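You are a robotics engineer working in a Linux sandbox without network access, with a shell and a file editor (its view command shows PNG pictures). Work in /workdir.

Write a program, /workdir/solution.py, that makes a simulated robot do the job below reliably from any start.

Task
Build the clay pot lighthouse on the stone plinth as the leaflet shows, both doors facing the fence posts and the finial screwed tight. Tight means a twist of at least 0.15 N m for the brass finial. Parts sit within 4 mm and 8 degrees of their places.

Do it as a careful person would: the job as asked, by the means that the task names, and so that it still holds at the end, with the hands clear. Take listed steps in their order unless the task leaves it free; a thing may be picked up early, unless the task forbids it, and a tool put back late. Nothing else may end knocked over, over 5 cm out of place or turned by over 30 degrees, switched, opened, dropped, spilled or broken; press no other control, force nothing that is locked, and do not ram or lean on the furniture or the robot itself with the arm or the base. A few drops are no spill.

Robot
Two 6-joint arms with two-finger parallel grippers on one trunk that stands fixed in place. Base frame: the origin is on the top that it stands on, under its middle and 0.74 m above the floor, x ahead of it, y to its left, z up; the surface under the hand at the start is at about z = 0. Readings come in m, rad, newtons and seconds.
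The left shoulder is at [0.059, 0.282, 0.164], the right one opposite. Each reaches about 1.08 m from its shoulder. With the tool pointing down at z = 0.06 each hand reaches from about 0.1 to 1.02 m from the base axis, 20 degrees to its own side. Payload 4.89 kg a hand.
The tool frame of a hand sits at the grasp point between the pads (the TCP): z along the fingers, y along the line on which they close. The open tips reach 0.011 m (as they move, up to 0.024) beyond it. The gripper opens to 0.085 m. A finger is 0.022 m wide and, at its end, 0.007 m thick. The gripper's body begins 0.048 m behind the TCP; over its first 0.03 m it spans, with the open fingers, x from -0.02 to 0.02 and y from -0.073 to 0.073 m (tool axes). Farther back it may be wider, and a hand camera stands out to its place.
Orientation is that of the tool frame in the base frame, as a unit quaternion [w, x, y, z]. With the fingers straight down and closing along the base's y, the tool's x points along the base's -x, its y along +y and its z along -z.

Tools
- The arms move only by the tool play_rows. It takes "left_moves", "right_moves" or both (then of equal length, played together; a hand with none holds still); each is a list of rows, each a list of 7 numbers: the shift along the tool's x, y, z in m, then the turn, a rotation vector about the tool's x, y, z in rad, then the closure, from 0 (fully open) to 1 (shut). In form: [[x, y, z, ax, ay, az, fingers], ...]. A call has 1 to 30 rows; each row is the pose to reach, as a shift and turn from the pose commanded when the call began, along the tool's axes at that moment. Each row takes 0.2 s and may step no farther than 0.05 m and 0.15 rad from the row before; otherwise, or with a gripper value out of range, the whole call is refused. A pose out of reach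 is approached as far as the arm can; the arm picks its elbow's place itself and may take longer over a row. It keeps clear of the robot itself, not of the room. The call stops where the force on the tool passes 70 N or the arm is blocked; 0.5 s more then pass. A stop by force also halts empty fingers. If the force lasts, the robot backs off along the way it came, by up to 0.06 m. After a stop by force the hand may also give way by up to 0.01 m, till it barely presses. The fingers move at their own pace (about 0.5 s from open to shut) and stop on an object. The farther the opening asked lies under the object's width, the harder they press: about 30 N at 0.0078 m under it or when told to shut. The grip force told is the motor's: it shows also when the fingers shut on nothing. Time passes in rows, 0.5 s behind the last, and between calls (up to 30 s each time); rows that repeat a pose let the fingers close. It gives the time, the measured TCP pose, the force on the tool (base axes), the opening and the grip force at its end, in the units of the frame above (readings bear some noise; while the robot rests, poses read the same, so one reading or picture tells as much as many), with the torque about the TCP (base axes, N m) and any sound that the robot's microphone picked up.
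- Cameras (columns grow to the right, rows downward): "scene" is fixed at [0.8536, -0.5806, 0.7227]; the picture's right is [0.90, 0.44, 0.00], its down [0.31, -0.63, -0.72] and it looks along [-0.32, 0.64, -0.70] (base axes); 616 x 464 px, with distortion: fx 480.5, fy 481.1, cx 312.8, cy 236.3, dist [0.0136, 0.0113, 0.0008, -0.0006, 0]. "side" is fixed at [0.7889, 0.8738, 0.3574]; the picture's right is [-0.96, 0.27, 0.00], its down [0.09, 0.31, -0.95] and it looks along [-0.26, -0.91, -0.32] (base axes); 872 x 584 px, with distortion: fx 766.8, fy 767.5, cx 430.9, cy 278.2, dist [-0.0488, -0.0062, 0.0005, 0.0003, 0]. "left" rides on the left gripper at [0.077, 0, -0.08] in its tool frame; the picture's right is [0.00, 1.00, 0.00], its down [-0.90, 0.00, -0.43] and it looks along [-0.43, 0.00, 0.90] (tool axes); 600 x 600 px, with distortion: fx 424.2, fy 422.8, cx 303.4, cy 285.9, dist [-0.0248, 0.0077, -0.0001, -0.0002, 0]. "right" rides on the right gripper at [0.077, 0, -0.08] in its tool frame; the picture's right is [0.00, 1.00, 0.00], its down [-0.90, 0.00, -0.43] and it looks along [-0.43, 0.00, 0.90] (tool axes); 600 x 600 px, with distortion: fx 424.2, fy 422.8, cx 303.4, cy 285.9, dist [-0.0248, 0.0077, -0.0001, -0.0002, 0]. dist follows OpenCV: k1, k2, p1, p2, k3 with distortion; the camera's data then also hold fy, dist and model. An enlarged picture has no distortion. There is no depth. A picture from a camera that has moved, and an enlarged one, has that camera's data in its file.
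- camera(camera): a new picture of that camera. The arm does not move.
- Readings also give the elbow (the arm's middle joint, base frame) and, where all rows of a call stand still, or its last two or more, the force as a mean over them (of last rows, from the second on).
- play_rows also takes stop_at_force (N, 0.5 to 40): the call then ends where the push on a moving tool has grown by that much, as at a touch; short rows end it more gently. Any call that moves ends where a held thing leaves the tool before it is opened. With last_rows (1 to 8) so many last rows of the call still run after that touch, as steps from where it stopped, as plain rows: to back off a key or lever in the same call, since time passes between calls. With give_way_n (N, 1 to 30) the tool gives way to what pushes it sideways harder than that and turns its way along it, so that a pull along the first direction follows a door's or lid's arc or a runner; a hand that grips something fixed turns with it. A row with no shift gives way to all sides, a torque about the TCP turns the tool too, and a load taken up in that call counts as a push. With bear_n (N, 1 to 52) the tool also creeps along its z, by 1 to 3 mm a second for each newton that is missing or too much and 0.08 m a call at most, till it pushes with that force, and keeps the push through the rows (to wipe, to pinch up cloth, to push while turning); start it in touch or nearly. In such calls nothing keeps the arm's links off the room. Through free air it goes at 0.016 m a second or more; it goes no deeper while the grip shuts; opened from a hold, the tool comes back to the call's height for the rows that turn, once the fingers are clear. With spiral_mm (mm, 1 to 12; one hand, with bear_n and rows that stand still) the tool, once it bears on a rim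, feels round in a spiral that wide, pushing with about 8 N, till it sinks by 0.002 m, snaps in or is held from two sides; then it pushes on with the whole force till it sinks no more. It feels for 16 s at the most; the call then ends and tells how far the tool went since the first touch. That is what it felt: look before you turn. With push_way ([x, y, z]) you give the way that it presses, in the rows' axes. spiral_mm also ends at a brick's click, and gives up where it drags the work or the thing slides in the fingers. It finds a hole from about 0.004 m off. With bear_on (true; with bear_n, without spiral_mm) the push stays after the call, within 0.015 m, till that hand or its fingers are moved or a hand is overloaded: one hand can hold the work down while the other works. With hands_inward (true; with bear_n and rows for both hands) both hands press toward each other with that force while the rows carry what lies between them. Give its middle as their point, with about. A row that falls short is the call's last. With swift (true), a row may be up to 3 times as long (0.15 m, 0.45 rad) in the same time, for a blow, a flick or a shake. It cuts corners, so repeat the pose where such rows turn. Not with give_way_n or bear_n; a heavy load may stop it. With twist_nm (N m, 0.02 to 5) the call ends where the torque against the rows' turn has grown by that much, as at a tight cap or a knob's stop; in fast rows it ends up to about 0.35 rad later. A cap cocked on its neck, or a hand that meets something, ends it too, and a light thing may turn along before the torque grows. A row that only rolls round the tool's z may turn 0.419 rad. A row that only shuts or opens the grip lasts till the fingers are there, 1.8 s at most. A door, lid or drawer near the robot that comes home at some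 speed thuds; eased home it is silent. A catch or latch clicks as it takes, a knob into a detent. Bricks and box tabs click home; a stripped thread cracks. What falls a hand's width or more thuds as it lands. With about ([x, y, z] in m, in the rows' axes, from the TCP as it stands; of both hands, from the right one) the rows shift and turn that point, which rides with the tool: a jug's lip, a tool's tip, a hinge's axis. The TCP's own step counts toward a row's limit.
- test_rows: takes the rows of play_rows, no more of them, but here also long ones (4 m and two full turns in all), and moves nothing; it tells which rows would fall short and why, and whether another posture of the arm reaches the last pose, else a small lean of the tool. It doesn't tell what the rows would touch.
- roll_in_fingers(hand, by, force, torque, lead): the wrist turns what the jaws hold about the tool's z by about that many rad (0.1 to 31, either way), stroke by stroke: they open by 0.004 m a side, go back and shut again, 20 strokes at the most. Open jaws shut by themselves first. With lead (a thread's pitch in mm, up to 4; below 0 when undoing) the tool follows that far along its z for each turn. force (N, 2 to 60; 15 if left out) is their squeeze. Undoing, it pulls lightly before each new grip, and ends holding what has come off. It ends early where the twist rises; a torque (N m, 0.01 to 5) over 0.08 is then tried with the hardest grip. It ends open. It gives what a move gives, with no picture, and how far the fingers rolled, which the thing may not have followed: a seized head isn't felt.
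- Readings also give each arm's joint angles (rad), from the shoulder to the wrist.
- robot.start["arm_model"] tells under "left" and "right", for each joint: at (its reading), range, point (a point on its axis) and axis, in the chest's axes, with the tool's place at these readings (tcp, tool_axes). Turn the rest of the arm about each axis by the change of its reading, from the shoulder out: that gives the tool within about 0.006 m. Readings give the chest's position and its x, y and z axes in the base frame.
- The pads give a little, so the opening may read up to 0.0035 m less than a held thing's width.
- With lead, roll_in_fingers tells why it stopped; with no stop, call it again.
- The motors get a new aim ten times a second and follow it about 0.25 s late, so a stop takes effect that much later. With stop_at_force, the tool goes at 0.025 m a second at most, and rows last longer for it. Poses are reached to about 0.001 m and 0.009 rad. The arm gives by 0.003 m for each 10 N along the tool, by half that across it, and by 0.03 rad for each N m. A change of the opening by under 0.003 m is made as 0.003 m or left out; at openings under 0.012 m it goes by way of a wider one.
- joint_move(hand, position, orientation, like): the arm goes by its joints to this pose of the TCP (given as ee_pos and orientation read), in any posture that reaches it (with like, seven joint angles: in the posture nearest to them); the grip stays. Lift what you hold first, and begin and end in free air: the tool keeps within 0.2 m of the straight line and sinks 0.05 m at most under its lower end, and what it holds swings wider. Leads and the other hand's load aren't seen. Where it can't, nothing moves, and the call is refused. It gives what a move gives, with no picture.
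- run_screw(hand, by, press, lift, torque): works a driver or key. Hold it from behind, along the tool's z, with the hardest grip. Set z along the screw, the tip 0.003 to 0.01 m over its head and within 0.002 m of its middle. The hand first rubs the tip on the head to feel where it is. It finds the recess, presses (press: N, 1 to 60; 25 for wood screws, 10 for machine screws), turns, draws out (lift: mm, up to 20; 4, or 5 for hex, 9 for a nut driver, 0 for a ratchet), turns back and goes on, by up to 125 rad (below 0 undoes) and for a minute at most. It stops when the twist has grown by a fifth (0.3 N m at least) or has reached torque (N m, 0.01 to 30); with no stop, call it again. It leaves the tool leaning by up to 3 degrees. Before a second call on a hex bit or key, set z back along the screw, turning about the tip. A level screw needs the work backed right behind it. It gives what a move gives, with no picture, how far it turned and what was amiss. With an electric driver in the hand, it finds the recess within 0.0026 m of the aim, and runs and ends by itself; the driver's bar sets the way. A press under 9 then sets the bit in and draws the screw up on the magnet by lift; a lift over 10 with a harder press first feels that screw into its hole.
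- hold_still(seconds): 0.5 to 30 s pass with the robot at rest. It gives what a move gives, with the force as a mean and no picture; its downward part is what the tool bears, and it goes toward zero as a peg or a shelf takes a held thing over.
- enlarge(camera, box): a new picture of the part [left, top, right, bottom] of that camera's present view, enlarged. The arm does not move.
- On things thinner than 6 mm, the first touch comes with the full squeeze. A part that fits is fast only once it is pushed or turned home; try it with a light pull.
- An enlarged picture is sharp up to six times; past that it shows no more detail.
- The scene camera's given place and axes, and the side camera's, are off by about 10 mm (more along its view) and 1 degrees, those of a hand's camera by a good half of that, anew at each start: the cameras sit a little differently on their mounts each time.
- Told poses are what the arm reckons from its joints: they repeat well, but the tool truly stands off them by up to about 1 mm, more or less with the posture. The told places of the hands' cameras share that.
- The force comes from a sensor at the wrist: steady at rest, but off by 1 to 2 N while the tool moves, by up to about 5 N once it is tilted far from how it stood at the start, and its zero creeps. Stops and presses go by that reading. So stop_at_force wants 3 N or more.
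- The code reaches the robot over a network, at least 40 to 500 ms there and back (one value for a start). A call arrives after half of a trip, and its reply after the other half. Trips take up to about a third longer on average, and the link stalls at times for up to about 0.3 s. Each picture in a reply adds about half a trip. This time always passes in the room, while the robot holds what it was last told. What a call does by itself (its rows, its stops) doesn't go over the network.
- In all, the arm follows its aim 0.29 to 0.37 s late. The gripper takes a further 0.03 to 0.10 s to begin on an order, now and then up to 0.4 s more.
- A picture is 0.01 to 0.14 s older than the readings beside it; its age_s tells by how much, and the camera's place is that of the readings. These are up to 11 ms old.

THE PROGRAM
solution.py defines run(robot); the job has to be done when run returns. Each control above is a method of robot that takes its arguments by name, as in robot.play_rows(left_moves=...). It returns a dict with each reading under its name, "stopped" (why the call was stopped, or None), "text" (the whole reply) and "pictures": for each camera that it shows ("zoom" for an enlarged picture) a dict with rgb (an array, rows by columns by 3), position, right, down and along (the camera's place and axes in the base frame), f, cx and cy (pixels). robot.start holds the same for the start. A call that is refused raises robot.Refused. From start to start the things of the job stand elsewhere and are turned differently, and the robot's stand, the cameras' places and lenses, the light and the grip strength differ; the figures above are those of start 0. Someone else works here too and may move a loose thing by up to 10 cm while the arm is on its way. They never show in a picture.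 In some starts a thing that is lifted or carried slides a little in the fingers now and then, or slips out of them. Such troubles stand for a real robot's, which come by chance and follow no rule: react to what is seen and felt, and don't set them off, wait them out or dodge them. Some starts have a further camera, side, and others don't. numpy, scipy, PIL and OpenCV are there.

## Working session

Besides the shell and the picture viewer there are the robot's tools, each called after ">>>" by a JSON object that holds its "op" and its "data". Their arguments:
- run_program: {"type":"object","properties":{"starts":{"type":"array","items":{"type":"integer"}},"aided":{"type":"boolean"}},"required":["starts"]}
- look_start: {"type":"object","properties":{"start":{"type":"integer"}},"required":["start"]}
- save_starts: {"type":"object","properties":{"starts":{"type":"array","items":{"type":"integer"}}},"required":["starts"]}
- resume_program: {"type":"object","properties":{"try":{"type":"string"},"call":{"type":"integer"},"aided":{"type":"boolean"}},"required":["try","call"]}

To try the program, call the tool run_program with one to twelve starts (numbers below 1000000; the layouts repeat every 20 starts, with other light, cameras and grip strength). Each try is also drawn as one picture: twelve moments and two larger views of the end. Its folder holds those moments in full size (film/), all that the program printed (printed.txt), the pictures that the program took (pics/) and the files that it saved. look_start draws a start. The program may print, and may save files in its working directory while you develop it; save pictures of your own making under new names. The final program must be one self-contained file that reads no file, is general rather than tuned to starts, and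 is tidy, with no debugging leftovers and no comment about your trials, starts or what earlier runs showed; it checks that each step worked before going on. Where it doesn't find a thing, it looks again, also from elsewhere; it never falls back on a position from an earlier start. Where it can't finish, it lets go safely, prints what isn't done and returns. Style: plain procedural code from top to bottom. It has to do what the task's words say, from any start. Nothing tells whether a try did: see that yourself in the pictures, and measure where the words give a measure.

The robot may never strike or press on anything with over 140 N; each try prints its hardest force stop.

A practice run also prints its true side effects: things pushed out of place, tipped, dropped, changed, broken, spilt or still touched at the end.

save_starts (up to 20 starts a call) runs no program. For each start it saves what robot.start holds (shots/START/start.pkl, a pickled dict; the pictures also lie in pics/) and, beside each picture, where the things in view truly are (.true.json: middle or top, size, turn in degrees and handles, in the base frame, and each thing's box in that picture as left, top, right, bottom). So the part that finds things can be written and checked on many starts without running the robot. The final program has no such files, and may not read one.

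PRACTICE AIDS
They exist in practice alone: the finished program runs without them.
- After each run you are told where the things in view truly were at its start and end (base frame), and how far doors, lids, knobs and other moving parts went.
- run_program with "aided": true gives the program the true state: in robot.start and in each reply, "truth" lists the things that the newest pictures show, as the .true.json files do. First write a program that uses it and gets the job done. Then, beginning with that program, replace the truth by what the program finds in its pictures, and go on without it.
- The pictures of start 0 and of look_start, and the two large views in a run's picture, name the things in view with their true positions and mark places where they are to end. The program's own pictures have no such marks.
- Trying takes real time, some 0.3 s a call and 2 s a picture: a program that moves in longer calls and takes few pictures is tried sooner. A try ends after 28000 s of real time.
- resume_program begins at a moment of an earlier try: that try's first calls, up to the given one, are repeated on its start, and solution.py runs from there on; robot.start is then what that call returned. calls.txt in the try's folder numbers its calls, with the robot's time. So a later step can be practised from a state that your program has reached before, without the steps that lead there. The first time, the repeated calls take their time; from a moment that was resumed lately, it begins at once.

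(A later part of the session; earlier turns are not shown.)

>>> {"op": "run_program", "data": {"starts": [0,2,7,10]}}

```text
start 0: the program ran to its end; ended at 768 s after 399 calls; force stops 0; side effects: lh post1 is still touched; picture: runs/010_start0/film.png
truly, at the start (base frame, m): stone plinth middle [0.466, 0.029, 0.112], turned 91.0 degrees; white tower pot middle [0.292, -0.249, 0.033], turned -128.0 degrees; cane spacer middle [0.568, -0.346, 0.018], turned -46.0 degrees; red tower pot middle [0.502, -0.145, 0.037], turned 91.0 degrees; cane spacer middle [0.367, -0.107, 0.027], turned -79.0 degrees; small tower pot middle [0.612, -0.227, 0.035], turned 69.0 degrees; gallery saucer middle [0.632, 0.082, 0.007], turned -144.0 degrees; lantern bead middle [0.472, 0.303, 0.022], turned 91.0 degrees; lantern roof middle [0.533, 0.423, 0.008], turned 57.0 degrees; cottage pot middle [0.495, -0.28, 0.03], turned 72.0 degrees; cottage roof middle [0.61, 0.421, 0.017], turned 177.0 degrees; fence post middle [0.382, 0.371, 0.031], turned 17.0 degrees; fence post middle [0.615, 0.167, 0.022], turned 57.0 degrees; fence post middle [0.673, 0.286, 0.022], turned -18.0 degrees; fence post middle [0.658, 0.187, 0.022], turned -132.0 degrees; brass finial middle [0.471, 0.363, 0.021], turned 91.0 degrees
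truly, at the end (base frame, m): stone plinth middle [0.465, 0.03, 0.112], turned 91.0 degrees; white tower pot middle [0.439, 0.069, 0.055], turned 92.0 degrees; cane spacer middle [0.439, 0.069, 0.106], turned -45.0 degrees; red tower pot middle [0.439, 0.069, 0.101], turned 62.0 degrees; cane spacer middle [0.438, 0.069, 0.147], turned -79.0 degrees; small tower pot middle [0.438, 0.069, 0.144], turned 69.0 degrees; gallery saucer middle [0.439, 0.069, 0.176], turned -144.0 degrees; lantern bead middle [0.439, 0.07, 0.187], turned 91.0 degrees; lantern roof middle [0.438, 0.069, 0.208], turned 57.0 degrees; cottage pot middle [0.438, -0.027, 0.043], turned 91.0 degrees; cottage roof middle [0.438, -0.025, 0.076], turned -90.0 degrees; fence post middle [0.382, 0.371, 0.031], turned 17.0 degrees; fence post middle [0.524, -0.047, 0.047], turned 59.0 degrees; fence post middle [0.673, 0.286, 0.022], turned -18.0 degrees; fence post middle [0.658, 0.187, 0.022], turned -132.0 degrees; brass finial middle [0.439, 0.069, 0.228], turned -175.0 degrees
Trouble: the finial slipped out of the fingers
Trouble: the post doesn't go on
Not done: post, post, post, post - still holding

start 2: the program ran to its end; ended at 627 s after 286 calls; force stops 0; side effects: lh post0 is still touched; picture: runs/010_start2/film.png
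truly, at the start (base frame, m): stone plinth middle [0.446, 0.014, 0.112], turned 86.0 degrees; white tower pot middle [0.296, -0.309, 0.033], turned -159.0 degrees; cane spacer middle [0.56, -0.17, 0.027], turned 164.0 degrees; red tower pot middle [0.607, -0.333, 0.037], turned -85.0 degrees; cane spacer middle [0.608, -0.168, 0.027], turned -177.0 degrees; small tower pot middle [0.606, -0.02, 0.026], turned 47.0 degrees; gallery saucer middle [0.466, 0.421, 0.007], turned -39.0 degrees; lantern bead middle [0.48, 0.255, 0.022], turned 90.0 degrees; lantern roof middle [0.616, 0.4, 0.008], turned -92.0 degrees; cottage pot middle [0.449, -0.155, 0.03], turned -117.0 degrees; cottage roof middle [0.609, 0.081, 0.012], turned 40.0 degrees; fence post middle [0.67, 0.068, 0.022], turned -136.0 degrees; fence post middle [0.665, 0.274, 0.022], turned 112.0 degrees; fence post middle [0.678, 0.103, 0.022], turned 161.0 degrees; fence post middle [0.616, 0.215, 0.031], turned -112.0 degrees; brass finial middle [0.48, 0.315, 0.021], turned 90.0 degrees
truly, at the end (base frame, m): stone plinth middle [0.446, 0.014, 0.112], turned 86.0 degrees; white tower pot middle [0.423, 0.057, 0.055], turned 86.0 degrees; cane spacer middle [0.423, 0.056, 0.147], turned 175.0 degrees; red tower pot middle [0.423, 0.056, 0.101], turned -75.0 degrees; cane spacer middle [0.424, 0.056, 0.106], turned -166.0 degrees; small tower pot middle [0.423, 0.056, 0.144], turned 72.0 degrees; gallery saucer middle [0.424, 0.056, 0.176], turned -46.0 degrees; lantern bead middle [0.424, 0.055, 0.187], turned 84.0 degrees; lantern roof middle [0.424, 0.056, 0.208], turned -98.0 degrees; cottage pot middle [0.414, -0.039, 0.043], turned 86.0 degrees; cottage roof middle [0.414, -0.039, 0.076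], turned 48.0 degrees; fence post middle [0.495, -0.066, 0.074], turned -81.0 degrees; fence post middle [0.665, 0.274, 0.022], turned 112.0 degrees; fence post middle [0.678, 0.103, 0.022], turned 161.0 degrees; fence post middle [0.616, 0.215, 0.031], turned -112.0 degrees; brass finial middle [0.424, 0.056, 0.228], turned -179.0 degrees
Trouble: the white pot slipped out of the fingers
Trouble: the post has shifted in the fingers
Not done: post, post, post, post - still holding

start 7: the program ran to its end; ended at 20 s after 14 calls; force stops 0; side effects: none; picture: runs/010_start7/film.png
truly, at the start (base frame, m): stone plinth middle [0.462, 0.087, 0.112], turned 98.0 degrees; white tower pot middle [0.381, -0.208, 0.042], turned -73.0 degrees; cane spacer middle [0.449, -0.303, 0.018], turned 130.0 degrees; red tower pot middle [0.654, -0.092, 0.033], turned -86.0 degrees; cane spacer middle [0.602, -0.169, 0.027], turned 119.0 degrees; small tower pot middle [0.591, -0.273, 0.031], turned -38.0 degrees; gallery saucer middle [0.635, 0.038, 0.007], turned 35.0 degrees; lantern bead middle [0.48, 0.355, 0.022], turned 90.0 degrees; lantern roof middle [0.614, 0.366, 0.017], turned 82.0 degrees; cottage pot middle [0.387, -0.066, 0.03], turned 93.0 degrees; cottage roof middle [0.697, 0.294, 0.012], turned 121.0 degrees; fence post middle [0.349, 0.358, 0.022], turned -124.0 degrees; fence post middle [0.566, 0.499, 0.022], turned -6.0 degrees; fence post middle [0.589, 0.472, 0.007], turned 178.0 degrees; fence post middle [0.549, 0.574, 0.022], turned -31.0 degrees; brass finial middle [0.48, 0.415, 0.021], turned 90.0 degrees
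truly, at the end (base frame, m): stone plinth middle [0.462, 0.087, 0.112], turned 98.0 degrees; white tower pot middle [0.381, -0.208, 0.042], turned -73.0 degrees; cane spacer middle [0.449, -0.303, 0.018], turned 130.0 degrees; red tower pot middle [0.654, -0.092, 0.033], turned -86.0 degrees; cane spacer middle [0.602, -0.169, 0.027], turned 119.0 degrees; small tower pot middle [0.591, -0.273, 0.031], turned -38.0 degrees; gallery saucer middle [0.635, 0.038, 0.007], turned 35.0 degrees; lantern bead middle [0.48, 0.355, 0.022], turned 90.0 degrees; lantern roof middle [0.614, 0.366, 0.017], turned 82.0 degrees; cottage pot middle [0.387, -0.066, 0.03], turned 93.0 degrees; cottage roof middle [0.697, 0.294, 0.012], turned 121.0 degrees; fence post middle [0.349, 0.358, 0.022], turned -124.0 degrees; fence post middle [0.566, 0.499, 0.022], turned -6.0 degrees; fence post middle [0.589, 0.472, 0.007], turned 178.0 degrees; fence post middle [0.549, 0.574, 0.022], turned -31.0 degrees; brass finial middle [0.48, 0.415, 0.021], turned 90.0 degrees
Not done: white pot, spacer, red pot, spacer, small pot, saucer, bead, lantern roof, finial, cottage pot, cottage roof, post, post, post, post - there is no free way

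start 10: the program ran to its end; ended at 35 s after 22 calls; force stops 0; side effects: none; picture: runs/010_start10/film.png
truly, at the start (base frame, m): stone plinth middle [0.404, 0.084, 0.112], turned 97.0 degrees; white tower pot middle [0.357, -0.244, 0.042], turned -144.0 degrees; cane spacer middle [0.576, -0.023, 0.018], turned -80.0 degrees; red tower pot middle [0.565, 0.135, 0.028], turned -41.0 degrees; cane spacer middle [0.624, 0.01, 0.018], turned 116.0 degrees; small tower pot middle [0.477, -0.143, 0.035], turned -50.0 degrees; gallery saucer middle [0.502, 0.375, 0.016], turned 168.0 degrees; lantern bead middle [0.441, 0.34, 0.022], turned 85.0 degrees; lantern roof middle [0.277, 0.395, 0.008], turned -88.0 degrees; cottage pot middle [0.566, -0.327, 0.021], turned 122.0 degrees; cottage roof middle [0.57, 0.238, 0.021], turned 46.0 degrees; fence post middle [0.565, 0.473, 0.022], turned 75.0 degrees; fence post middle [0.629, 0.36, 0.022], turned 154.0 degrees; fence post middle [0.566, 0.328, 0.031], turned 105.0 degrees; fence post middle [0.481, 0.494, 0.022], turned -22.0 degrees; brass finial middle [0.447, 0.4, 0.021], turned 85.0 degrees
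truly, at the end (base frame, m): stone plinth middle [0.404, 0.084, 0.112], turned 97.0 degrees; white tower pot middle [0.357, -0.244, 0.042], turned -144.0 degrees; cane spacer middle [0.576, -0.023, 0.018], turned -80.0 degrees; red tower pot middle [0.565, 0.135, 0.028], turned -41.0 degrees; cane spacer middle [0.624, 0.01, 0.018], turned 116.0 degrees; small tower pot middle [0.477, -0.143, 0.035], turned -50.0 degrees; gallery saucer middle [0.502, 0.375, 0.016], turned 168.0 degrees; lantern bead middle [0.441, 0.34, 0.022], turned 85.0 degrees; lantern roof middle [0.277, 0.395, 0.008], turned -88.0 degrees; cottage pot middle [0.566, -0.327, 0.021], turned 122.0 degrees; cottage roof middle [0.57, 0.238, 0.021], turned 46.0 degrees; fence post middle [0.565, 0.473, 0.022], turned 75.0 degrees; fence post middle [0.629, 0.36, 0.022], turned 154.0 degrees; fence post middle [0.566, 0.328, 0.031], turned 105.0 degrees; fence post middle [0.481, 0.494, 0.022], turned -22.0 degrees; brass finial middle [0.447, 0.4, 0.021], turned 85.0 degrees
Not done: white pot, spacer, red pot, spacer, small pot, saucer, bead, lantern roof, finial, cottage pot, cottage roof, post, post, post, post - there is no free way
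```

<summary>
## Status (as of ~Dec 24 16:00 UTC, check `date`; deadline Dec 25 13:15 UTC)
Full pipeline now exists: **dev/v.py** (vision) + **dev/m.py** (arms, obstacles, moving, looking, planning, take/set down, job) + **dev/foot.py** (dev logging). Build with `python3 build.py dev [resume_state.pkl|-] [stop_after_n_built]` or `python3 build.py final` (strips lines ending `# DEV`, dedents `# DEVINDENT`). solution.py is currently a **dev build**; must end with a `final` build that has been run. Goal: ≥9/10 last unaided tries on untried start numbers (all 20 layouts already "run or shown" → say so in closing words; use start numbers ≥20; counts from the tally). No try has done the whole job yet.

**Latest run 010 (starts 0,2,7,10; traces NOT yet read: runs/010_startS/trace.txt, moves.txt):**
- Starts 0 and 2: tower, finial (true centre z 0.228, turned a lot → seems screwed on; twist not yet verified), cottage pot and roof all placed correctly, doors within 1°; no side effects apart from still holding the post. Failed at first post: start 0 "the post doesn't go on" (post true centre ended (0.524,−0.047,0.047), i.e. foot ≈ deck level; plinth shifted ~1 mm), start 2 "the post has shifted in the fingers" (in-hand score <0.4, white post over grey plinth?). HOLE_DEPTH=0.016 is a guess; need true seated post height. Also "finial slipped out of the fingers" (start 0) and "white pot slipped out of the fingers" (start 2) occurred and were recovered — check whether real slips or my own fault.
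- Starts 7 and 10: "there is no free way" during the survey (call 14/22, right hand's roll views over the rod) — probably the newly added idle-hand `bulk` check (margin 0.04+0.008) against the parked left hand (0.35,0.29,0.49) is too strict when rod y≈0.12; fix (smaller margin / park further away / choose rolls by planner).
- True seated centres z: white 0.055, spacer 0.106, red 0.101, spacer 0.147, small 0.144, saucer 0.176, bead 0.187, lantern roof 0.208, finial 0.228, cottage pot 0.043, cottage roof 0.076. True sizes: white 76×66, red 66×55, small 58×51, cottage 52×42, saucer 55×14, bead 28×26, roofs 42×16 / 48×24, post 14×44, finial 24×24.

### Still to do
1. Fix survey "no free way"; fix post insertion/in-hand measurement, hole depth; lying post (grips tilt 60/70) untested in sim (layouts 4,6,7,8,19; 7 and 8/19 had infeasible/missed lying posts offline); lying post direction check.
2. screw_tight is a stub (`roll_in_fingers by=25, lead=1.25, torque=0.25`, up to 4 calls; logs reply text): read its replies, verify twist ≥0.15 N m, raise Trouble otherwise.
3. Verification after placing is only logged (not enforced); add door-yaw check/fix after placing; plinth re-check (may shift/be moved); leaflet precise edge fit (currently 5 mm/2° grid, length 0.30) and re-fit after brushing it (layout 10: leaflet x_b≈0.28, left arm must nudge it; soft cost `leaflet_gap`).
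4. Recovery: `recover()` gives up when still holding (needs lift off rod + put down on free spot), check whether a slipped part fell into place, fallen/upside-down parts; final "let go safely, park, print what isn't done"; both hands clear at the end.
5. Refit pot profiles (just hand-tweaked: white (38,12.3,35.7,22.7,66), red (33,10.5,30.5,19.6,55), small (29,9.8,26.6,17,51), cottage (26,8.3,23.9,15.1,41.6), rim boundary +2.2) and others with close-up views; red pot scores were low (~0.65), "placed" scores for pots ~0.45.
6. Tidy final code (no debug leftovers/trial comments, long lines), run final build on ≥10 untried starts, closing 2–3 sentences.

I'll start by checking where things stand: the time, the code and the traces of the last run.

```bash
cd /workdir; ls; ls dev runs; wc dev/v.py dev/m.py dev/foot.py build.py; cat build.py dev/foot.py ed.py 2>/dev/null
```

```text
build.py
dev
ed.py
mont.py
pics
runs
shots
solution.py
start0
tru.py
dev:
base.py
c1.py
cal.pkl
cal2.pkl
chroma.py
fitprof.py
foot.py
lv.py
m.py
show.py
state1.pkl
state12.pkl
state13.pkl
state14.pkl
state15.pkl
state17.pkl
state19.pkl
state6.pkl
state7.pkl
state8.pkl
state9.pkl
t_cal.py
t_det.py
t_door.py
t_ik.py
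t_leaf.py
t_leaf2.py
t_plan.py
t_why.py
v.py
v_old.py
vis0.py

runs:
002_start5
003_start4
004_start0
005_start0
005_start10
005_start16
005_start4
006_start2
006_start7
006_start9
007_start2
008_start1
008_start10
008_start12
008_start13
008_start14
008_start15
008_start17
008_start19
008_start6
008_start7
008_start8
008_start9
009_start0
009_start10
009_start2
010_start0
010_start10
010_start2
010_start7
  595  3717 28956 dev/v.py
  797  4481 36707 dev/m.py
   42   202  1914 dev/foot.py
   15    48   687 build.py
 1449  8448 68264 total
import sys,re
"""build.py dev [resume.pkl|-] [stop_after] | final"""
src=open('/workdir/dev/v.py').read().rstrip('\n')+'\n'+open('/workdir/dev/m.py').read()
if sys.argv[1]=='final':
    out=[]
    for l in src.split('\n'):
        if l.endswith('# DEV'): continue
        if l.endswith('# DEVINDENT'): l=l[4:].replace('  # DEVINDENT','')
        out.append(l)
    src='\n'.join(out)
else:
    res=sys.argv[2] if len(sys.argv)>2 and sys.argv[2]!='-' else ''
    if res and not res.startswith('/'): res='/workdir/'+res
    src+='\nRESUME=%r\nSTOP_AFTER=%d\n'%(res,int(sys.argv[3]) if len(sys.argv)>3 else 99)+open('/workdir/dev/foot.py').read()
open('/workdir/solution.py','w').write(src)


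import pickle, os, time, traceback
np.set_printoptions(precision=1, suppress=True, linewidth=200)
DEV = dict(n=0, views=0)
def log(*a):
    with open("trace.txt", "a") as f:
        print("%4d %6.1f" % (DEV["n"], STATE["reply"]["time"]), *a, file=f)
def trace(name, arguments, reply):
    DEV["n"] += 1
    if name == "camera": return
    h = "left" if "left_moves" in arguments or arguments.get("hand") == "left" else "right"
    rows = arguments.get(h + "_moves", [])
    with open("moves.txt", "a") as f:
        print(DEV["n"], reply.get("time"), name, h, len(rows), reading(h, "ee_pos") * 1000, "F", reply[h + "_contact_force"], "T", reply[h + "_wrist_torque"], "w", reply[h + "_width"], reply[h + "_grasp_force"], reply[h + "_joint angles"], str(reply["stopped"])[:150], file=f)
    if reply["stopped"] and "as much as was asked" not in reply["stopped"]: log("STOP", reply["stopped"])
def keep(view):
    os.makedirs("views", exist_ok=True)
    v = dict(view); img = v.pop("img"); v.pop("free")
    v["png"] = cv2.imencode(".png", np.round(img).astype(np.uint8))[1]
    v["held"] = STATE["held"]; v["mount"] = dict(STATE["mount"]); v["wood"] = dict(STATE["wood"])
    pickle.dump(v, open("views/%04d.pkl" % DEV["n"], "wb"))
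def checkpoint(tag):
    os.makedirs("states", exist_ok=True)
    pickle.dump({k: v for k, v in STATE.items() if k != "robot"}, open("states/%04d_%s.pkl" % (DEV["n"], tag), "wb"))
    if tag == "step" and len(STATE["built"]) >= STOP_AFTER: raise SystemExit
def resumed():
    if not RESUME: return False
    reply = STATE["reply"]
    STATE.update(pickle.load(open(RESUME, "rb")))
    if "left_ee_pos" in reply: STATE["reply"] = reply
    DEV["n"] = int(os.path.basename(RESUME)[:4])
    return True
_run = run
def run(robot):
    try:
        _run(robot)
    except SystemExit:
        pass
    except Exception:
        print(traceback.format_exc()[-1500:])
    checkpoint("end")
class Ed:
    def __init__(s,f): s.f='/workdir/dev/'+f; s.s=open(s.f).read()
    def __call__(s,a,b):
        assert s.s.count(a)==1,(s.s.count(a),a); s.s=s.s.replace(a,b); open(s.f,'w').write(s.s)
    def fn(s,name,new):
        import re
        i=s.s.index('\ndef %s('%name)+1; m=re.search(r'\n\n\n(?=\S)',s.s[i:]); j=i+m.start() if m else len(s.s)-1
        s.s=s.s[:i]+new.strip('\n')+s.s[j:]; open(s.f,'w').write(s.s)
m=Ed('m.py'); v=Ed('v.py')
```

```bash
cd /workdir; cat dev/v.py
```

```text
"""Builds the clay pot lighthouse on its plinth, in the order of the leaflet."""
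import functools

import cv2
import numpy as np
from scipy.optimize import least_squares
from scipy.spatial import cKDTree
from scipy.spatial.transform import Rotation

# ---------------------------------------------------------------- the kit

RED, YELLOW, BLUE, WHITE, BLACK, CANE, STONE, HOLE, STEEL, PLAIN = range(10)
UP = np.array([0.0, 0.0, 1.0])


def lathe(paint, *corners):
    """A turned part from its corners (radius mm, height mm, paint of the face that follows)."""
    corners = np.array(corners, float)
    profile = corners[:, :2] / 1000
    return dict(paint=paint, profile=profile, faces=corners[:-1, 2].astype(int),
                radius=profile[:, 0].max(), height=profile[:, 1].max())


def pot(body, rim, r_rim, h_rim, r_low, r_top, height):
    return lathe(body, (5.1, height - 4, HOLE), (r_top - 3, height - 4, HOLE), (r_rim - 4, 0, rim),
                 (r_rim, 0, rim), (r_rim - 0.5, h_rim, rim), (r_low, h_rim + 2.2, body),
                 (r_top, height, body), (5.1, height, HOLE), (5.1, height - 4, HOLE))


def tube(paint, radius, height):
    return lathe(paint, (4.9, 0, paint), (radius, 0, paint), (radius, height - 0.3, paint),
                 (4.9, height, HOLE), (4.9, 0, HOLE))


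KINDS = {
    "white pot": pot(WHITE, RED, 38, 12.3, 35.7, 22.7, 66),
    "red pot": pot(RED, WHITE, 33, 10.5, 30.5, 19.6, 55),
    "small pot": pot(WHITE, RED, 29, 9.8, 26.6, 17.0, 51),
    "cottage pot": pot(YELLOW, YELLOW, 26, 8.3, 23.9, 15.1, 41.6),
    "spacer": tube(CANE, 10.5, 36),
    "bead": tube(YELLOW, 13.9, 26),
    "saucer": lathe(BLACK, (4.9, 0, BLACK), (27.2, 0, BLACK), (27.2, 13.7, BLACK), (23.4, 13.7, BLACK),
                    (23.4, 4.7, BLACK), (4.9, 4.7, PLAIN), (4.9, 0, PLAIN)),
    "lantern roof": lathe(RED, (6, 0, RED), (21, 0, RED), (21, 8, RED), (4.7, 16, HOLE), (4.7, 2, HOLE)),
    "cottage roof": lathe(BLUE, (0, 0, BLUE), (23.8, 0, BLUE), (23.8, 7.9, BLUE), (0, 24.2, BLUE)),
    "finial": lathe(YELLOW, (0, 0, YELLOW), (12, 0, YELLOW), (12, 12.7, YELLOW), (8.5, 13, YELLOW),
                    (8.5, 18, YELLOW), (4, 22.5, YELLOW), (0, 24, YELLOW)),
    "post": lathe(WHITE, (0, 0, WHITE), (6.8, 0, WHITE), (7, 40, WHITE), (3, 44, WHITE), (0, 44, WHITE)),
    "rod": lathe(STEEL, (4, 22, STEEL), (4, 223, STEEL), (3.2, 224, STEEL), (0, 224, STEEL)),
    "dowel": lathe(CANE, (4, 22, CANE), (4, 73, CANE), (2, 75, CANE), (0, 75, CANE)),
}
ORDER = ["white pot", "spacer", "red pot", "spacer", "small pot", "saucer", "bead", "lantern roof", "finial",
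         "cottage pot", "cottage roof", "post", "post", "post", "post"]

# The plinth's own x runs from the rod toward the fence.
DECK = 0.022
ROD, DOWEL = np.array([-0.025, 0.04, 0.0]), np.array([-0.028, -0.055, 0.0])
PLINTH_HALF = np.array([0.075, 0.1])
HOLES = np.array([[0.054, across, DECK] for across in (-0.075, -0.025, 0.025, 0.075)])
HOLE_RADIUS, HOLE_DEPTH = 0.0073, 0.016

BOARD_HALF, BOARD_TOP = np.array([0.135, 0.1]), 0.009
LEAFLET_HALF, LEAFLET_LENGTH, LEAFLET_LEAN = 0.211, 0.3, np.radians(30)

CAMERA_PLACE = np.array([0.077, 0, -0.08])
CAMERA_AXES = np.array([[0, -0.9028, -0.43], [1, 0, 0], [0, -0.43, 0.9028]])
OPEN = 0.085

STATE = dict(mount={}, wood={}, plinth={})

# ---------------------------------------------------------------- geometry


def unit(v):
    return v / np.maximum(np.linalg.norm(v, axis=-1, keepdims=True), 1e-12)


def turn(rotvec):
    return Rotation.from_rotvec(rotvec).as_matrix()


def turn_z(angle):
    return turn([0, 0, angle])


def rotvec(R):
    return Rotation.from_matrix(R).as_rotvec()


def ramp(x, middle, half):
    """0 to 1 as x goes from middle - half to middle + half."""
    return np.clip(0.5 + (x - middle) / (2 * half), 0, 1)


def grid(x0, x1, y0, y1, step, z):
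    x, y = np.meshgrid(np.arange(x0, x1, step), np.arange(y0, y1, step))
    return np.dstack([x, y, np.full_like(x, z)])


SHEET = turn([0, -LEAFLET_LEAN, 0])


def centre(part):
    return part["p"] + part["R"][:, 2] * KINDS[part["kind"]]["height"] / 2


def cast(profile, origin, rays):
    """Distance to the first face of a turned part along each ray, and that face (-1 for none)."""
    r0, z0 = profile[:-1].T
    dr, dz = np.diff(profile, axis=0).T
    dz = np.where(abs(dz) < 1e-5, 1e-5, dz)
    e, g = r0 + dr / dz * (origin[2] - z0), dr / dz * rays[:, 2:]
    a = (rays[:, :2] ** 2).sum(1)[:, None] - g * g
    b = (rays[:, :2] @ origin[:2])[:, None] - e * g
    c = origin[:2] @ origin[:2] - e * e
    with np.errstate(all="ignore"):
        t = (-b + np.array([-1, 1])[:, None, None] * np.sqrt(b * b - a * c)) / a
        along = (origin[2] + t * rays[:, 2:] - z0) / dz
        t = np.where((along >= 0) & (along <= 1) & (t > 0), t, np.inf).min(0)
    return t.min(1), np.where(np.isfinite(t.min(1)), t.argmin(1), -1)


def tip_reach(width):
    """How far the finger tips stand beyond the TCP at this opening."""
    return np.sqrt(0.0575 ** 2 - (width / 2 - 0.0055) ** 2) - 0.033


def chain(start, end, count):
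    return np.linspace(np.array(start, float), np.array(end, float), count)


def finger_balls(width):
    """Balls (x, y, z, radius; tool frame) that fill the fingers and their linkages."""
    y, tip = width / 2, tip_reach(width)
    knuckle, swing = tip - 0.0445, 0.68 - 9.4 * width
    crank = (0.0306 + 0.0317 * np.cos(swing), -0.0835 + 0.0317 * np.sin(swing))
    balls = [chain((x, y + 0.004, tip - 0.004, 0.0046), (x, y + 0.004, tip - 0.034, 0.0046), 6)
             for x in (-0.007, 0, 0.007)]
    for x in (-0.006, 0.006):
        balls.append(chain((x, y + 0.009, knuckle + 0.02, 0.006), (x, y + 0.02, knuckle - 0.004, 0.011), 4))
        balls.append(chain((x, y + 0.024, knuckle - 0.012, 0.01), (x, *crank, 0.011), 4))
    for x in (-0.012, 0, 0.012):
        balls.append(chain((x, y + 0.008, knuckle, 0.008), (x, 0.013, -0.0775, 0.008), 6))
    balls = np.vstack(balls)
    return np.vstack([balls, balls * [1, -1, 1, 1]])


# ---------------------------------------------------------------- pictures


def make_view(picture, hand, tcp, width):
    rgb, f = picture["rgb"], picture["f"]
    if "dist" in picture:
        lens = np.array([[f, 0, picture["cx"]], [0, picture["fy"], picture["cy"]], [0, 0, 1]])
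        ideal = np.array([[f, 0, picture["cx"]], [0, f, picture["cy"]], [0, 0, 1]])
        rgb = cv2.undistort(rgb, lens, np.array(picture["dist"], float), None, ideal)
    axes = Rotation.from_matrix(np.c_[picture["right"], picture["down"], picture["along"]]).as_matrix()
    tool = Rotation.from_matrix(axes @ CAMERA_AXES.T).as_matrix()
    view = dict(hand=hand, img=cv2.GaussianBlur(rgb.astype(np.float32), (0, 0), 0.7), f=f,
                c=np.array([picture["cx"], picture["cy"]]), p=tcp + tool @ CAMERA_PLACE, R=axes,
                tool=(tcp, tool), width=width)
    mask_fingers(view)
    return view


def mask_fingers(view):
    free = np.zeros(view["img"].shape[:2], np.uint8)
    free[6:-6, 6:-6] = 1
    balls = finger_balls(view["width"])
    middles = view["tool"][0] + balls[:, :3] @ view["tool"][1].T
    p, R = eye(view)
    for uv, depth, radius in zip(project(view, middles), (middles - p) @ R[:, 2], balls[:, 3]):
        cv2.circle(free, tuple(int(c) for c in uv), int(1.15 * view["f"] * radius / depth), 0, -1)
    view["free"] = free


def eye(view):
    """The camera's place and axes, corrected for how it sits on its mount."""
    mount = STATE["mount"][view["hand"]]
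    return view["p"] + view["R"] @ mount[3:], view["R"] @ turn(mount[:3])


def project(view, points):
    p, R = eye(view)
    local = (points - p) @ R
    return view["c"] + view["f"] * local[..., :2] / np.maximum(local[..., 2:], 1e-3)


def lookup(image, uv, how=cv2.INTER_LINEAR):
    uv = np.asarray(uv, np.float32)
    return cv2.remap(image, uv, None, how) if uv.ndim == 3 else cv2.remap(image, uv[None], None, how)[0]


def in_view(view, uv):
    return lookup(view["free"], uv, cv2.INTER_NEAREST) > 0


def hues(colours):
    """Redness, yellowness and lightness, all logarithmic."""
    logs = np.log(np.maximum(colours, 0) + 6)
    return np.stack([logs[..., 0] - logs[..., 1], logs[..., 1] - logs[..., 2],
                     np.maximum(logs[..., 0], logs[..., 2])], -1)


def wood_colour(views):
    bench = grid(0.36, 0.68, -0.4, 0.5, 0.005, 0)
    seen = [lookup(v["img"], project(v, bench))[in_view(v, project(v, bench))] for v in views]
    return np.median(hues(np.vstack(seen)), axis=0)


def paints(view, colours):
    """How much each colour looks like each paint, judged against the bench's wood."""
    a, b, light = np.moveaxis(hues(colours) - STATE["wood"][view["hand"]].astype(np.float32), -1, 0)
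    red, blue = ramp(a, 0.45, 0.3), ramp(-a - b, 0.85, 0.25)
    grey = ramp(-a - b, 0.2, 0.17) * (1 - blue)
    return np.stack([red, ramp(b, 0.5, 0.3) * (1 - red), blue, grey * ramp(light, -0.65, 0.25),
                     ramp(-a - b, -0.05, 0.3) * (1 - blue) * ramp(light, -0.5, -0.7),
                     ramp(b, 0.09, 0.08) * ramp(b, 0.8, -0.15) * (1 - red),
                     grey * ramp(light, -1.0, 0.4), 2 * ramp(light, -0.8, -1.1), 0 * a + 1, 0 * a], -1)


def find_edges(view, points, tangents, sides, reach):
    """Looks across each modelled edge for a step between the paints on its two sides.

    Gives the step's offset in pixels, how clear it is (-1 where hidden), and the offset's
    derivative by the point's place."""
    p, R = eye(view)
    uv = project(view, points)
    along = unit(project(view, points + 1e-4 * tangents) - uv)
    across = along[:, ::-1] * [-1, 1]
    steps = np.arange(-int(2 * reach) - 4, int(2 * reach) + 5) / 2
    line = uv[:, None] + steps[:, None] * across[:, None]
    colours = sum(lookup(view["img"], line + k * along[:, None], cv2.INTER_CUBIC) for k in (-1, 0, 1)) / 3
    slope = np.linalg.norm(colours[:, 2:] - colours[:, :-2], axis=2)
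    before, here, after = slope[:, 2:-4], slope[:, 3:-3], slope[:, 4:-2]
    rows, steps = np.arange(len(uv)), steps[4:-4]
    likeness = paints(view, colours)
    first, second = likeness[rows, :, sides[:, 0]], likeness[rows, :, sides[:, 1]]
    change = first[:, :-8] - first[:, 8:] + second[:, 8:] - second[:, :-8]
    agree = np.where(sides[:, :1] == sides[:, 1:], 0.6 * np.minimum(first[:, :-8], first[:, 8:]),
                     np.clip(change / 0.3, 0, 1))
    merit = agree * np.sqrt(here) * ((here >= before) & (here > after)) * np.exp(-(steps / reach) ** 2)
    k = merit.argmax(1)
    a, b, c = before[rows, k], here[rows, k], after[rows, k]
    offset = steps[k] + np.clip(0.25 * (a - c) / np.minimum(a - 2 * b + c, -1e-6), -0.5, 0.5)
    clear = np.where(in_view(view, uv), agree[rows, k] * ramp(b, 3, 2) * (merit[rows, k] > 0), -1)
    local = (points - p) @ R
    pull = view["f"] / local[:, 2:] * np.c_[across, -(across * local[:, :2]).sum(1) / local[:, 2]]
    return offset, clear, pull @ R.T


def edge_weights(offset, clear, reach):
    return 2 * np.sqrt(np.maximum(clear, 0) / (1 + (offset / (0.3 * reach)) ** 2))


# ---------------------------------------------------------------- the parts


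def outline(view, part):
    """The edges that a camera sees of a turned part: points, tangents, paints on either side."""
    kind = KINDS[part["kind"]]
    profile = kind["profile"]
    origin = (eye(view)[0] - part["p"]) @ part["R"]
    pixel = np.linalg.norm(origin) / view["f"]
    points, tangents = [], []
    for r, z in np.unique(profile[profile[:, 0] > 0], axis=0):
        angle = np.linspace(0, 2 * np.pi, int(12 + 1200 * r), endpoint=False)
        points.append(np.c_[r * np.cos(angle), r * np.sin(angle), z + 0 * angle])
        tangents.append(np.c_[-np.sin(angle), np.cos(angle), 0 * angle])
    for (r0, z0), (r1, z1) in zip(profile, profile[1:]):
        if z1 - z0 > 0.003:
            cosine = (r0 + (r1 - r0) / (z1 - z0) * (origin[2] - z0)) / max(np.hypot(*origin[:2]), 1e-6)
            for sign in (-1, 1) if abs(cosine) < 0.98 else ():
                angle = np.arctan2(origin[1], origin[0]) + sign * np.arccos(cosine)
                ends = np.array([[r * np.cos(angle), r * np.sin(angle), z] for r, z in ((r0, z0), (r1, z1))])
                line = np.linspace(*ends, int(4 + 300 * (z1 - z0)))[1:-1]
                points.append(line)
                tangents.append(np.tile(unit(ends[1] - ends[0]), (len(line), 1)))
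    points, tangents = np.vstack(points), np.vstack(tangents)
    rays = unit(points - origin)
    seen = cast(profile, origin, rays)[0] > np.linalg.norm(points - origin, axis=1) - 0.001
    seen &= points[:, 2] >= part.get("sunk", -1)
    points, tangents, rays = points[seen], tangents[seen], rays[seen]
    aside = pixel * unit(np.cross(rays, tangents))
    faces = np.stack([cast(profile, origin, unit(points + s * aside - origin))[1] for s in (-2, -0.1, 0.1, 2)], 1)
    colours = np.where(faces < 0, PLAIN, kind["faces"][faces])
    normals = unit(np.diff(profile, axis=0))
    crease = (normals[faces[:, 1]] * normals[faces[:, 2]]).sum(1) < 0.85
    keep = np.where(colours[:, 1] == colours[:, 2],
                    crease & (colours == colours[:, :1]).all(1) & (colours[:, 0] < HOLE),
                    (colours[:, 0] == colours[:, 1]) & (colours[:, 2] == colours[:, 3]))
    sides = colours[:, 1:3]
    sides[(sides == STEEL).any(1)] = STEEL
    return part["p"] + points[keep] @ part["R"].T, tangents[keep] @ part["R"].T, sides[keep]


def fit_part(views, guess, stiffness, reaches):
    """Moves a part till its outline lies on the edges in the views.

    stiffness (6 x 6) ties its turn and its centre to the guess. "score" tells the share of
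    the outline that was found, leaving out the worst views."""
    part = dict(guess, score=0.0)
    half = KINDS[part["kind"]]["height"] / 2
    for reach in reaches:
        middle = centre(part)
        drift = np.r_[rotvec(part["R"] @ guess["R"].T), middle - centre(guess)]
        rows, wanted, shares = [stiffness], [-stiffness @ drift], []
        for view in views:
            if np.any(abs(project(view, middle) - view["c"]) > 1.2 * view["c"]):
                continue
            points, tangents, sides = outline(view, part)
            if len(points) < 10:
                continue
            pixels = float(np.clip(reach * view["f"] / np.linalg.norm(middle - view["p"]), 2, 30))
            offset, clear, pull = find_edges(view, points, tangents, sides, pixels)
            weight = edge_weights(offset, clear, pixels) * np.sqrt(12 / len(points))
            rows.append(np.c_[np.cross(points - middle, pull), pull] * weight[:, None])
            wanted.append(offset * weight)
            border = sides[:, 0] != sides[:, 1]
            if (clear[border] >= 0).mean() > 0.5:
                shares.append((clear * (abs(offset) < 0.6 * pixels))[border & (clear >= 0)].mean())
        if not shares:
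            return dict(part, score=0.0, views=0)
        best = sorted(shares)[(len(shares) - 1) // 3:]
        step = np.linalg.lstsq(np.vstack(rows), np.concatenate(wanted), rcond=None)[0]
        R = turn(step[:3]) @ part["R"]
        part.update(R=R, p=middle + step[3:] - R[:, 2] * half, score=float(np.mean(best)), views=len(shares))
    return part


def ties(tilt, level, height):
    return np.diag(1 / np.array([tilt, tilt, tilt, level, level, height]))


def paint_map(views, points):
    """The paints seen at these points, as the mean over the views, and the number of views."""
    total, count = 0, 0
    for view in views:
        uv = project(view, points)
        seen = in_view(view, uv)[..., None].astype(np.float32)
        total, count = total + paints(view, lookup(view["img"], uv)) * seen, count + seen
    return total / np.maximum(count, 1), count[..., 0]


def spots(layers, kind, most):
    """Places where a patch of the part's paint and size shows."""
    found = []
    for points, likeness in layers:
        if points[0, 0, 2] < kind["height"] + 0.006:
            size = 0.55 * kind["radius"] / (points[0, 1, 0] - points[0, 0, 0])
            paint = likeness[..., kind["paint"]] - (likeness[..., YELLOW] if kind["paint"] == CANE else 0)
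            blob = cv2.GaussianBlur(paint, (0, 0), size) - cv2.GaussianBlur(paint, (0, 0), 2 * size)
            peak = (blob == cv2.dilate(blob, np.ones((7, 7)))) & (blob > 0.08)
            found += zip(blob[peak], points[peak])
    chosen = []
    for strength, point in sorted(found, key=lambda pair: -pair[0]):
        if len(chosen) < most and all(np.hypot(*(point - other)[:2]) > kind["radius"] + 0.005 for other in chosen):
            chosen.append(point)
    return chosen


def posed(kind, middle, R):
    return dict(kind=kind, R=R, p=np.asarray(middle) - R[:, 2] * KINDS[kind]["height"] / 2)


def rest_poses(kind):
    """Axes and centre height of a part that lies on its side or stands on its head."""
    shape = KINDS[kind]
    if shape["height"] < 1.2 * shape["radius"]:
        return [(turn([np.pi, 0, 0]), shape["height"] / 2)] if kind == "saucer" else [
            (turn_z(a) @ turn([0, np.pi - 0.5, 0]), 0.55 * shape["height"]) for a in np.arange(4) * np.pi / 2]
    slope = 0.27 if "pot" in kind else 0.0
    return [(turn_z(a) @ turn([0, np.pi / 2 + slope, 0]), shape["radius"] - slope * shape["height"] / 2)
            for a in np.arange(12) * np.pi / 6]


def best_fit(views, kind, point, fallen):
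    """The best pose of such a part about this point, standing or else fallen over."""
    wide, narrow = (0.012, 0.008, 0.005), (0.004, 0.003, 0.002, 0.002)
    poses = rest_poses(kind) if fallen else [(np.eye(3), KINDS[kind]["height"] / 2)]
    tries = [fit_part(views, posed(kind, [*point[:2], height + 0.004], R), ties(0.1, 0.01, 0.003), wide)
             for R, height in poses]
    tries = sorted(tries, key=lambda part: -part["score"])[:3]
    return max((fit_part(views, part, ties(0.1, 0.01, 0.003), narrow) for part in tries),
               key=lambda part: part["score"])


def apart(one, other):
    room = KINDS[one["kind"]]["radius"] + KINDS[other["kind"]]["radius"]
    return np.linalg.norm(centre(one) - centre(other)) > 0.85 * room


def find_parts(views, wanted, known, area):
    """Finds parts of the wanted kinds (a list) within an area, apart from the known ones."""
    layers = [(points, paint_map(views, points)[0]) for points in
              (grid(*area, 0.002, z) for z in (0.008, 0.02, 0.035))]
    kinds = sorted(set(wanted), key=lambda kind: -KINDS[kind]["radius"])
    places = {kind: [point for point in spots(layers, KINDS[kind], 40) if not on_furniture(point)]
              for kind in kinds}
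    found, doubtful = [], []

    def missing(kind):
        return wanted.count(kind) - sum(part["kind"] == kind for part in found)

    def accept(part, least):
        if part["score"] > least and missing(part["kind"]) and all(apart(part, other) for other in known + found):
            found.append(part)

    for fallen in (False, True):
        for kind in kinds:
            tries = missing(kind) + (5 if fallen else 8)
            for point in places[kind]:
                if tries and missing(kind) and all(
                        np.hypot(*(point - centre(part))[:2]) > KINDS[part["kind"]]["radius"] + 0.004
                        for part in known + found):
                    tries -= 1
                    part = best_fit(views, kind, point, fallen)
                    if part["views"] > 1:
                        doubtful.append(dict(part, score=part["score"] - 0.1 * fallen))
                        accept(doubtful[-1], 0.72)
    for part in sorted(doubtful, key=lambda part: -part["score"]):
        accept(part, 0.52)
    return found


def find_door(views, pot):
    """The door's bearing in the pot's own axes and True, or else the least seen bearing and False."""
    (r0, z0), (r1, z1) = KINDS[pot["kind"]]["profile"][5:7]
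    bearing = np.radians(np.arange(360))
    rise = np.r_[np.linspace(0.14, 0.38, 5), np.linspace(0.65, 0.85, 5)][:, None]
    outward = np.c_[np.cos(bearing), np.sin(bearing), 0 * bearing]
    wall = outward * (r0 + rise * (r1 - r0))[..., None] + UP * (z0 + rise * (z1 - z0))[..., None]
    wall, normals = pot["p"] + wall @ pot["R"].T, unit(outward + 0.26 * UP) @ pot["R"].T
    dark, sight = np.zeros(360), np.full(360, 1e-4)
    for view in views:
        uv, toward = project(view, wall), eye(view)[0] - wall[0]
        red = lookup(view["img"], uv)[..., 0] + 1
        facing = np.clip((unit(toward) * normals).sum(1) - 0.1, 0, 1)
        weight = in_view(view, uv).all(0) * (facing ** 2 * 0.4 / np.linalg.norm(toward, axis=1)) ** 2
        dark += weight * ramp(np.median(red[:5], axis=0) / np.median(red[5:], axis=0), 0.65, -0.25)
        sight += weight
    away = abs((np.arange(360)[:, None] - np.arange(360) + 180) % 360 - 180)
    match = (ramp(away, 17, -3) / 34 - ramp(away, 17, 3) * (away < 32) / 28) @ (dark / sight)
    if match.max() > 0.45:
        return bearing[match.argmax()], True
    return bearing[((away < 25) @ np.sqrt(sight)).argmin()], False


# ---------------------------------------------------------------- the plinth and the bench


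def match_rectangle(points, level, half, band, yaws, dots=None):
    """Where a rectangle best stands out from its surroundings in a top view: score, middle, yaw."""
    step, size = points[0, 1, 0] - points[0, 0, 0], np.hypot(*half) + band
    size = np.ceil(size / step) * step
    patch = grid(-size, size + step / 2, -size, size + step / 2, step, DECK)
    best = (-np.inf,)
    for yaw in yaws:
        local = patch @ turn_z(yaw)
        out = (abs(local[..., :2]) - half).max(-1)
        inner, outer = (out < 0) & (out > -band), (out > 0) & (out < band)
        score = cv2.filter2D(level, -1, inner / inner.sum() - outer / outer.sum(), borderType=0)
        if dots is not None:
            holes = np.linalg.norm(local[:, :, None] - HOLES, axis=-1).min(-1) < 0.004
            score += cv2.filter2D(dots, -1, holes / holes.sum(), borderType=0)
        k = np.unravel_index(score.argmax(), score.shape)
        best = max(best, (float(score[k]), tuple(points[k]), yaw))
    return best[0], np.array(best[1]), best[2]


def spot_plinth(view):
    """The grey slab with its row of four holes, roughly, in one view."""
    points = grid(0.15, 0.85, -0.4, 0.5, 0.003, DECK)
    uv = project(view, points)
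    colours, seen = lookup(view["img"], uv), in_view(view, uv)
    light = hues(colours)[..., 2]
    dark = np.clip(cv2.medianBlur((light * 40).astype(np.uint8), 13) / 40 - light, 0, 0.6)
    dark = cv2.dilate(cv2.GaussianBlur(dark * seen, (0, 0), 1.2), np.ones((3, 3)))
    grey = (paints(view, colours)[..., STONE] - 0.5) * seen
    return match_rectangle(points, grey.astype(float), PLINTH_HALF, 0.02, np.radians(np.arange(0, 360, 4)), dark)


def plinth_outline(view, plinth):
    corners = np.c_[np.array([[1, 1], [-1, 1], [-1, -1], [1, -1], [1, 1]]) * PLINTH_HALF, np.full(5, DECK)]
    angle = np.arange(16) * np.pi / 8
    ring = np.c_[np.cos(angle), np.sin(angle), 0 * angle]
    points = [np.linspace(a, b, 32)[1:-1] for a, b in zip(corners, corners[1:])]
    tangents = [np.tile(unit(b - a), (30, 1)) for a, b in zip(corners, corners[1:])]
    points = np.vstack(points + [hole + HOLE_RADIUS * ring for hole in HOLES])
    tangents = np.vstack(tangents + [np.cross(ring, UP)] * 4)
    sides = np.array([[STONE, PLAIN]] * 120 + [[STONE, HOLE]] * 64)
    pieces = [(plinth["p"] + points @ plinth["R"].T, tangents @ plinth["R"].T, sides)]
    pieces += [outline(view, peg) for peg in pegs(plinth)]
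    return [np.vstack(piece) for piece in zip(*pieces)]


def pegs(plinth):
    return [dict(kind=kind, p=plinth["p"] + plinth["R"] @ place, R=plinth["R"])
            for kind, place in (("rod", ROD), ("dowel", DOWEL))]


def fit_plinth(views, plinth, reaches, with_mount=False):
    """Moves the plinth, and if asked the camera on its mount, till the edges agree in all views."""
    hand = views[0]["hand"]
    give = np.array([0.012] * 3 + [0.008] * 3) if with_mount else np.full(6, 1e-7)
    for reach in reaches:
        rows = [np.diag(np.r_[1 / give, 20, 20, 1]), ]
        wanted, shares = [np.r_[-with_mount * STATE["mount"][hand] / give, 0, 0, 0]], []
        for view in views:
            p, R = eye(view)
            points, tangents, sides = plinth_outline(view, plinth)
            offset, clear, pull = find_edges(view, points, tangents, sides, reach)
            weight = edge_weights(offset, clear, reach)
            rows.append(np.c_[-np.cross(points - p, pull) @ R, -pull @ R, pull[:, :2],
                              np.cross(points - plinth["p"], pull)[:, 2]] * weight[:, None])
            wanted.append(offset * weight)
            shares.append((clear * (abs(offset) < 0.6 * reach))[(clear >= 0) & (sides[:, 0] == STONE)])
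        step = np.linalg.lstsq(np.vstack(rows), np.concatenate(wanted), rcond=None)[0]
        STATE["mount"][hand] = STATE["mount"][hand] + step[:6]
        shares = np.concatenate(shares)
        plinth = dict(p=plinth["p"] + [*step[6:8], 0], R=turn_z(step[8]) @ plinth["R"],
                      score=float(shares.sum() / max(len(shares), 40)))
    return plinth


def calibrate(views):
    """Learns how a hand's camera sits on its mount from its views of the plinth; gives the plinth."""
    hand = views[0]["hand"]
    sightings = [(view, *spot_plinth(view)) for view in views]
    sightings = [(view, score, project(view, middle), middle, yaw) for view, score, middle, yaw in sightings
                 if score > 0.85]
    if len(sightings) < 3:
        return None

    def misses(x):
        STATE["mount"][hand] = x[:6]
        pixels = [project(view, np.r_[x[6:], DECK]) - uv for view, _, uv, _, _ in sightings]
        return np.r_[np.concatenate(pixels) / 3, x[:3] / 0.012, x[3:6] / 0.008]

    middle, yaw = max(sightings, key=lambda sighting: sighting[1])[3:]
    x = least_squares(misses, np.r_[np.zeros(6), middle[:2]], loss="soft_l1", x_scale=0.01).x
    STATE["mount"][hand] = x[:6]
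    plinth = dict(p=np.r_[x[6:], 0], R=turn_z(yaw))
    for reaches in ((14, 10, 7), (5, 4, 3, 2, 2)):
        for view in views:
            mask_fingers(view)
        plinth = fit_plinth(views, plinth, reaches, with_mount=True)
    return plinth if plinth["score"] > 0.5 else None


def map_bench(views, plinth):
    """Finds the leaflet's stand, the boards, the rag and the bare wood."""
    points = grid(0.1, 0.85, -0.6, 0.75, 0.003, 0.006)
    likeness, count = paint_map(views, points)
    shades = []
    for view in views:
        uv = project(view, points)
        shade = hues(lookup(view["img"], uv)) - STATE["wood"][view["hand"]]
        shades.append(np.where(in_view(view, uv)[..., None], shade, np.nan))
    shade = np.nan_to_num(np.ma.median(np.ma.masked_invalid(shades), axis=0).filled(-2.0))
    wood = (abs(shade[..., 0]) < 0.13) & (abs(shade[..., 1]) < 0.13) & (shade[..., 2] > -0.55)
    light = np.where(wood, np.clip(shade[..., 2], -0.25, 0.5), -0.05)
    boards = []
    for _ in range(2):
        score, middle, yaw = match_rectangle(points, light, BOARD_HALF, 0.008, np.radians(np.arange(-12, 13)))
        boards.append(dict(p=middle, R=turn_z(yaw), half=BOARD_HALF, top=BOARD_TOP, score=score))
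        light[(abs((points - middle) @ turn_z(yaw))[..., :2] < BOARD_HALF + 0.012).all(-1)] = 0
    rag = cv2.morphologyEx((likeness[..., [RED, YELLOW, CANE]].sum(-1) > 0.6).astype(np.uint8), cv2.MORPH_OPEN,
                           cv2.getStructuringElement(cv2.MORPH_ELLIPSE, (27, 27)))
    rag = points[::2, ::2][cv2.dilate(rag, np.ones((5, 5)))[::2, ::2] > 0]
    STATE.update(boards=boards, rag=rag, bench=points, bare=wood, leaflet=find_leaflet(views, plinth))


def find_leaflet(views, plinth):
    """The middle of the stand's lower front edge: pale paper behind it, wood before and beside it."""
    def sheet(across, up):
        return np.array([[-u * np.sin(LEAFLET_LEAN), a, u * np.cos(LEAFLET_LEAN)] for a in across for u in up])

    span, rise = np.linspace(-0.2, 0.2, 15), np.linspace(0.012, 0.1, 8)
    inside = np.vstack([sheet(span, (0.009, 0.014)), sheet((-0.207, -0.203, 0.203, 0.207), rise)])
    outside = np.vstack([sheet(span, (0.003, -0.002)), sheet((-0.222, -0.217, 0.217, 0.222), rise)])
    best = dict(score=-np.inf)
    places = grid(0.2, 0.45, plinth["p"][1] - 0.12, plinth["p"][1] + 0.12, 0.005, 0).reshape(-1, 1, 3)
    for yaw in np.radians(np.arange(-16, 17, 2)):
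        score = sum(sign * paint_map(views, places + probe @ turn_z(yaw).T)[0][..., STONE].mean(1)
                    for sign, probe in ((1, inside), (-1, outside)))
        if score.max() > best["score"]:
            best = dict(score=score.max(), p=places[score.argmax(), 0], R=turn_z(yaw))
    return best


def on_furniture(point):
    local = (point - STATE["leaflet"]["p"]) @ STATE["leaflet"]["R"]
    return (local[0] < 0 and abs(local[1]) < LEAFLET_HALF) or (
        len(STATE["rag"]) > 0 and np.hypot(*(STATE["rag"] - point)[:, :2].T).min() < 0.005)
```

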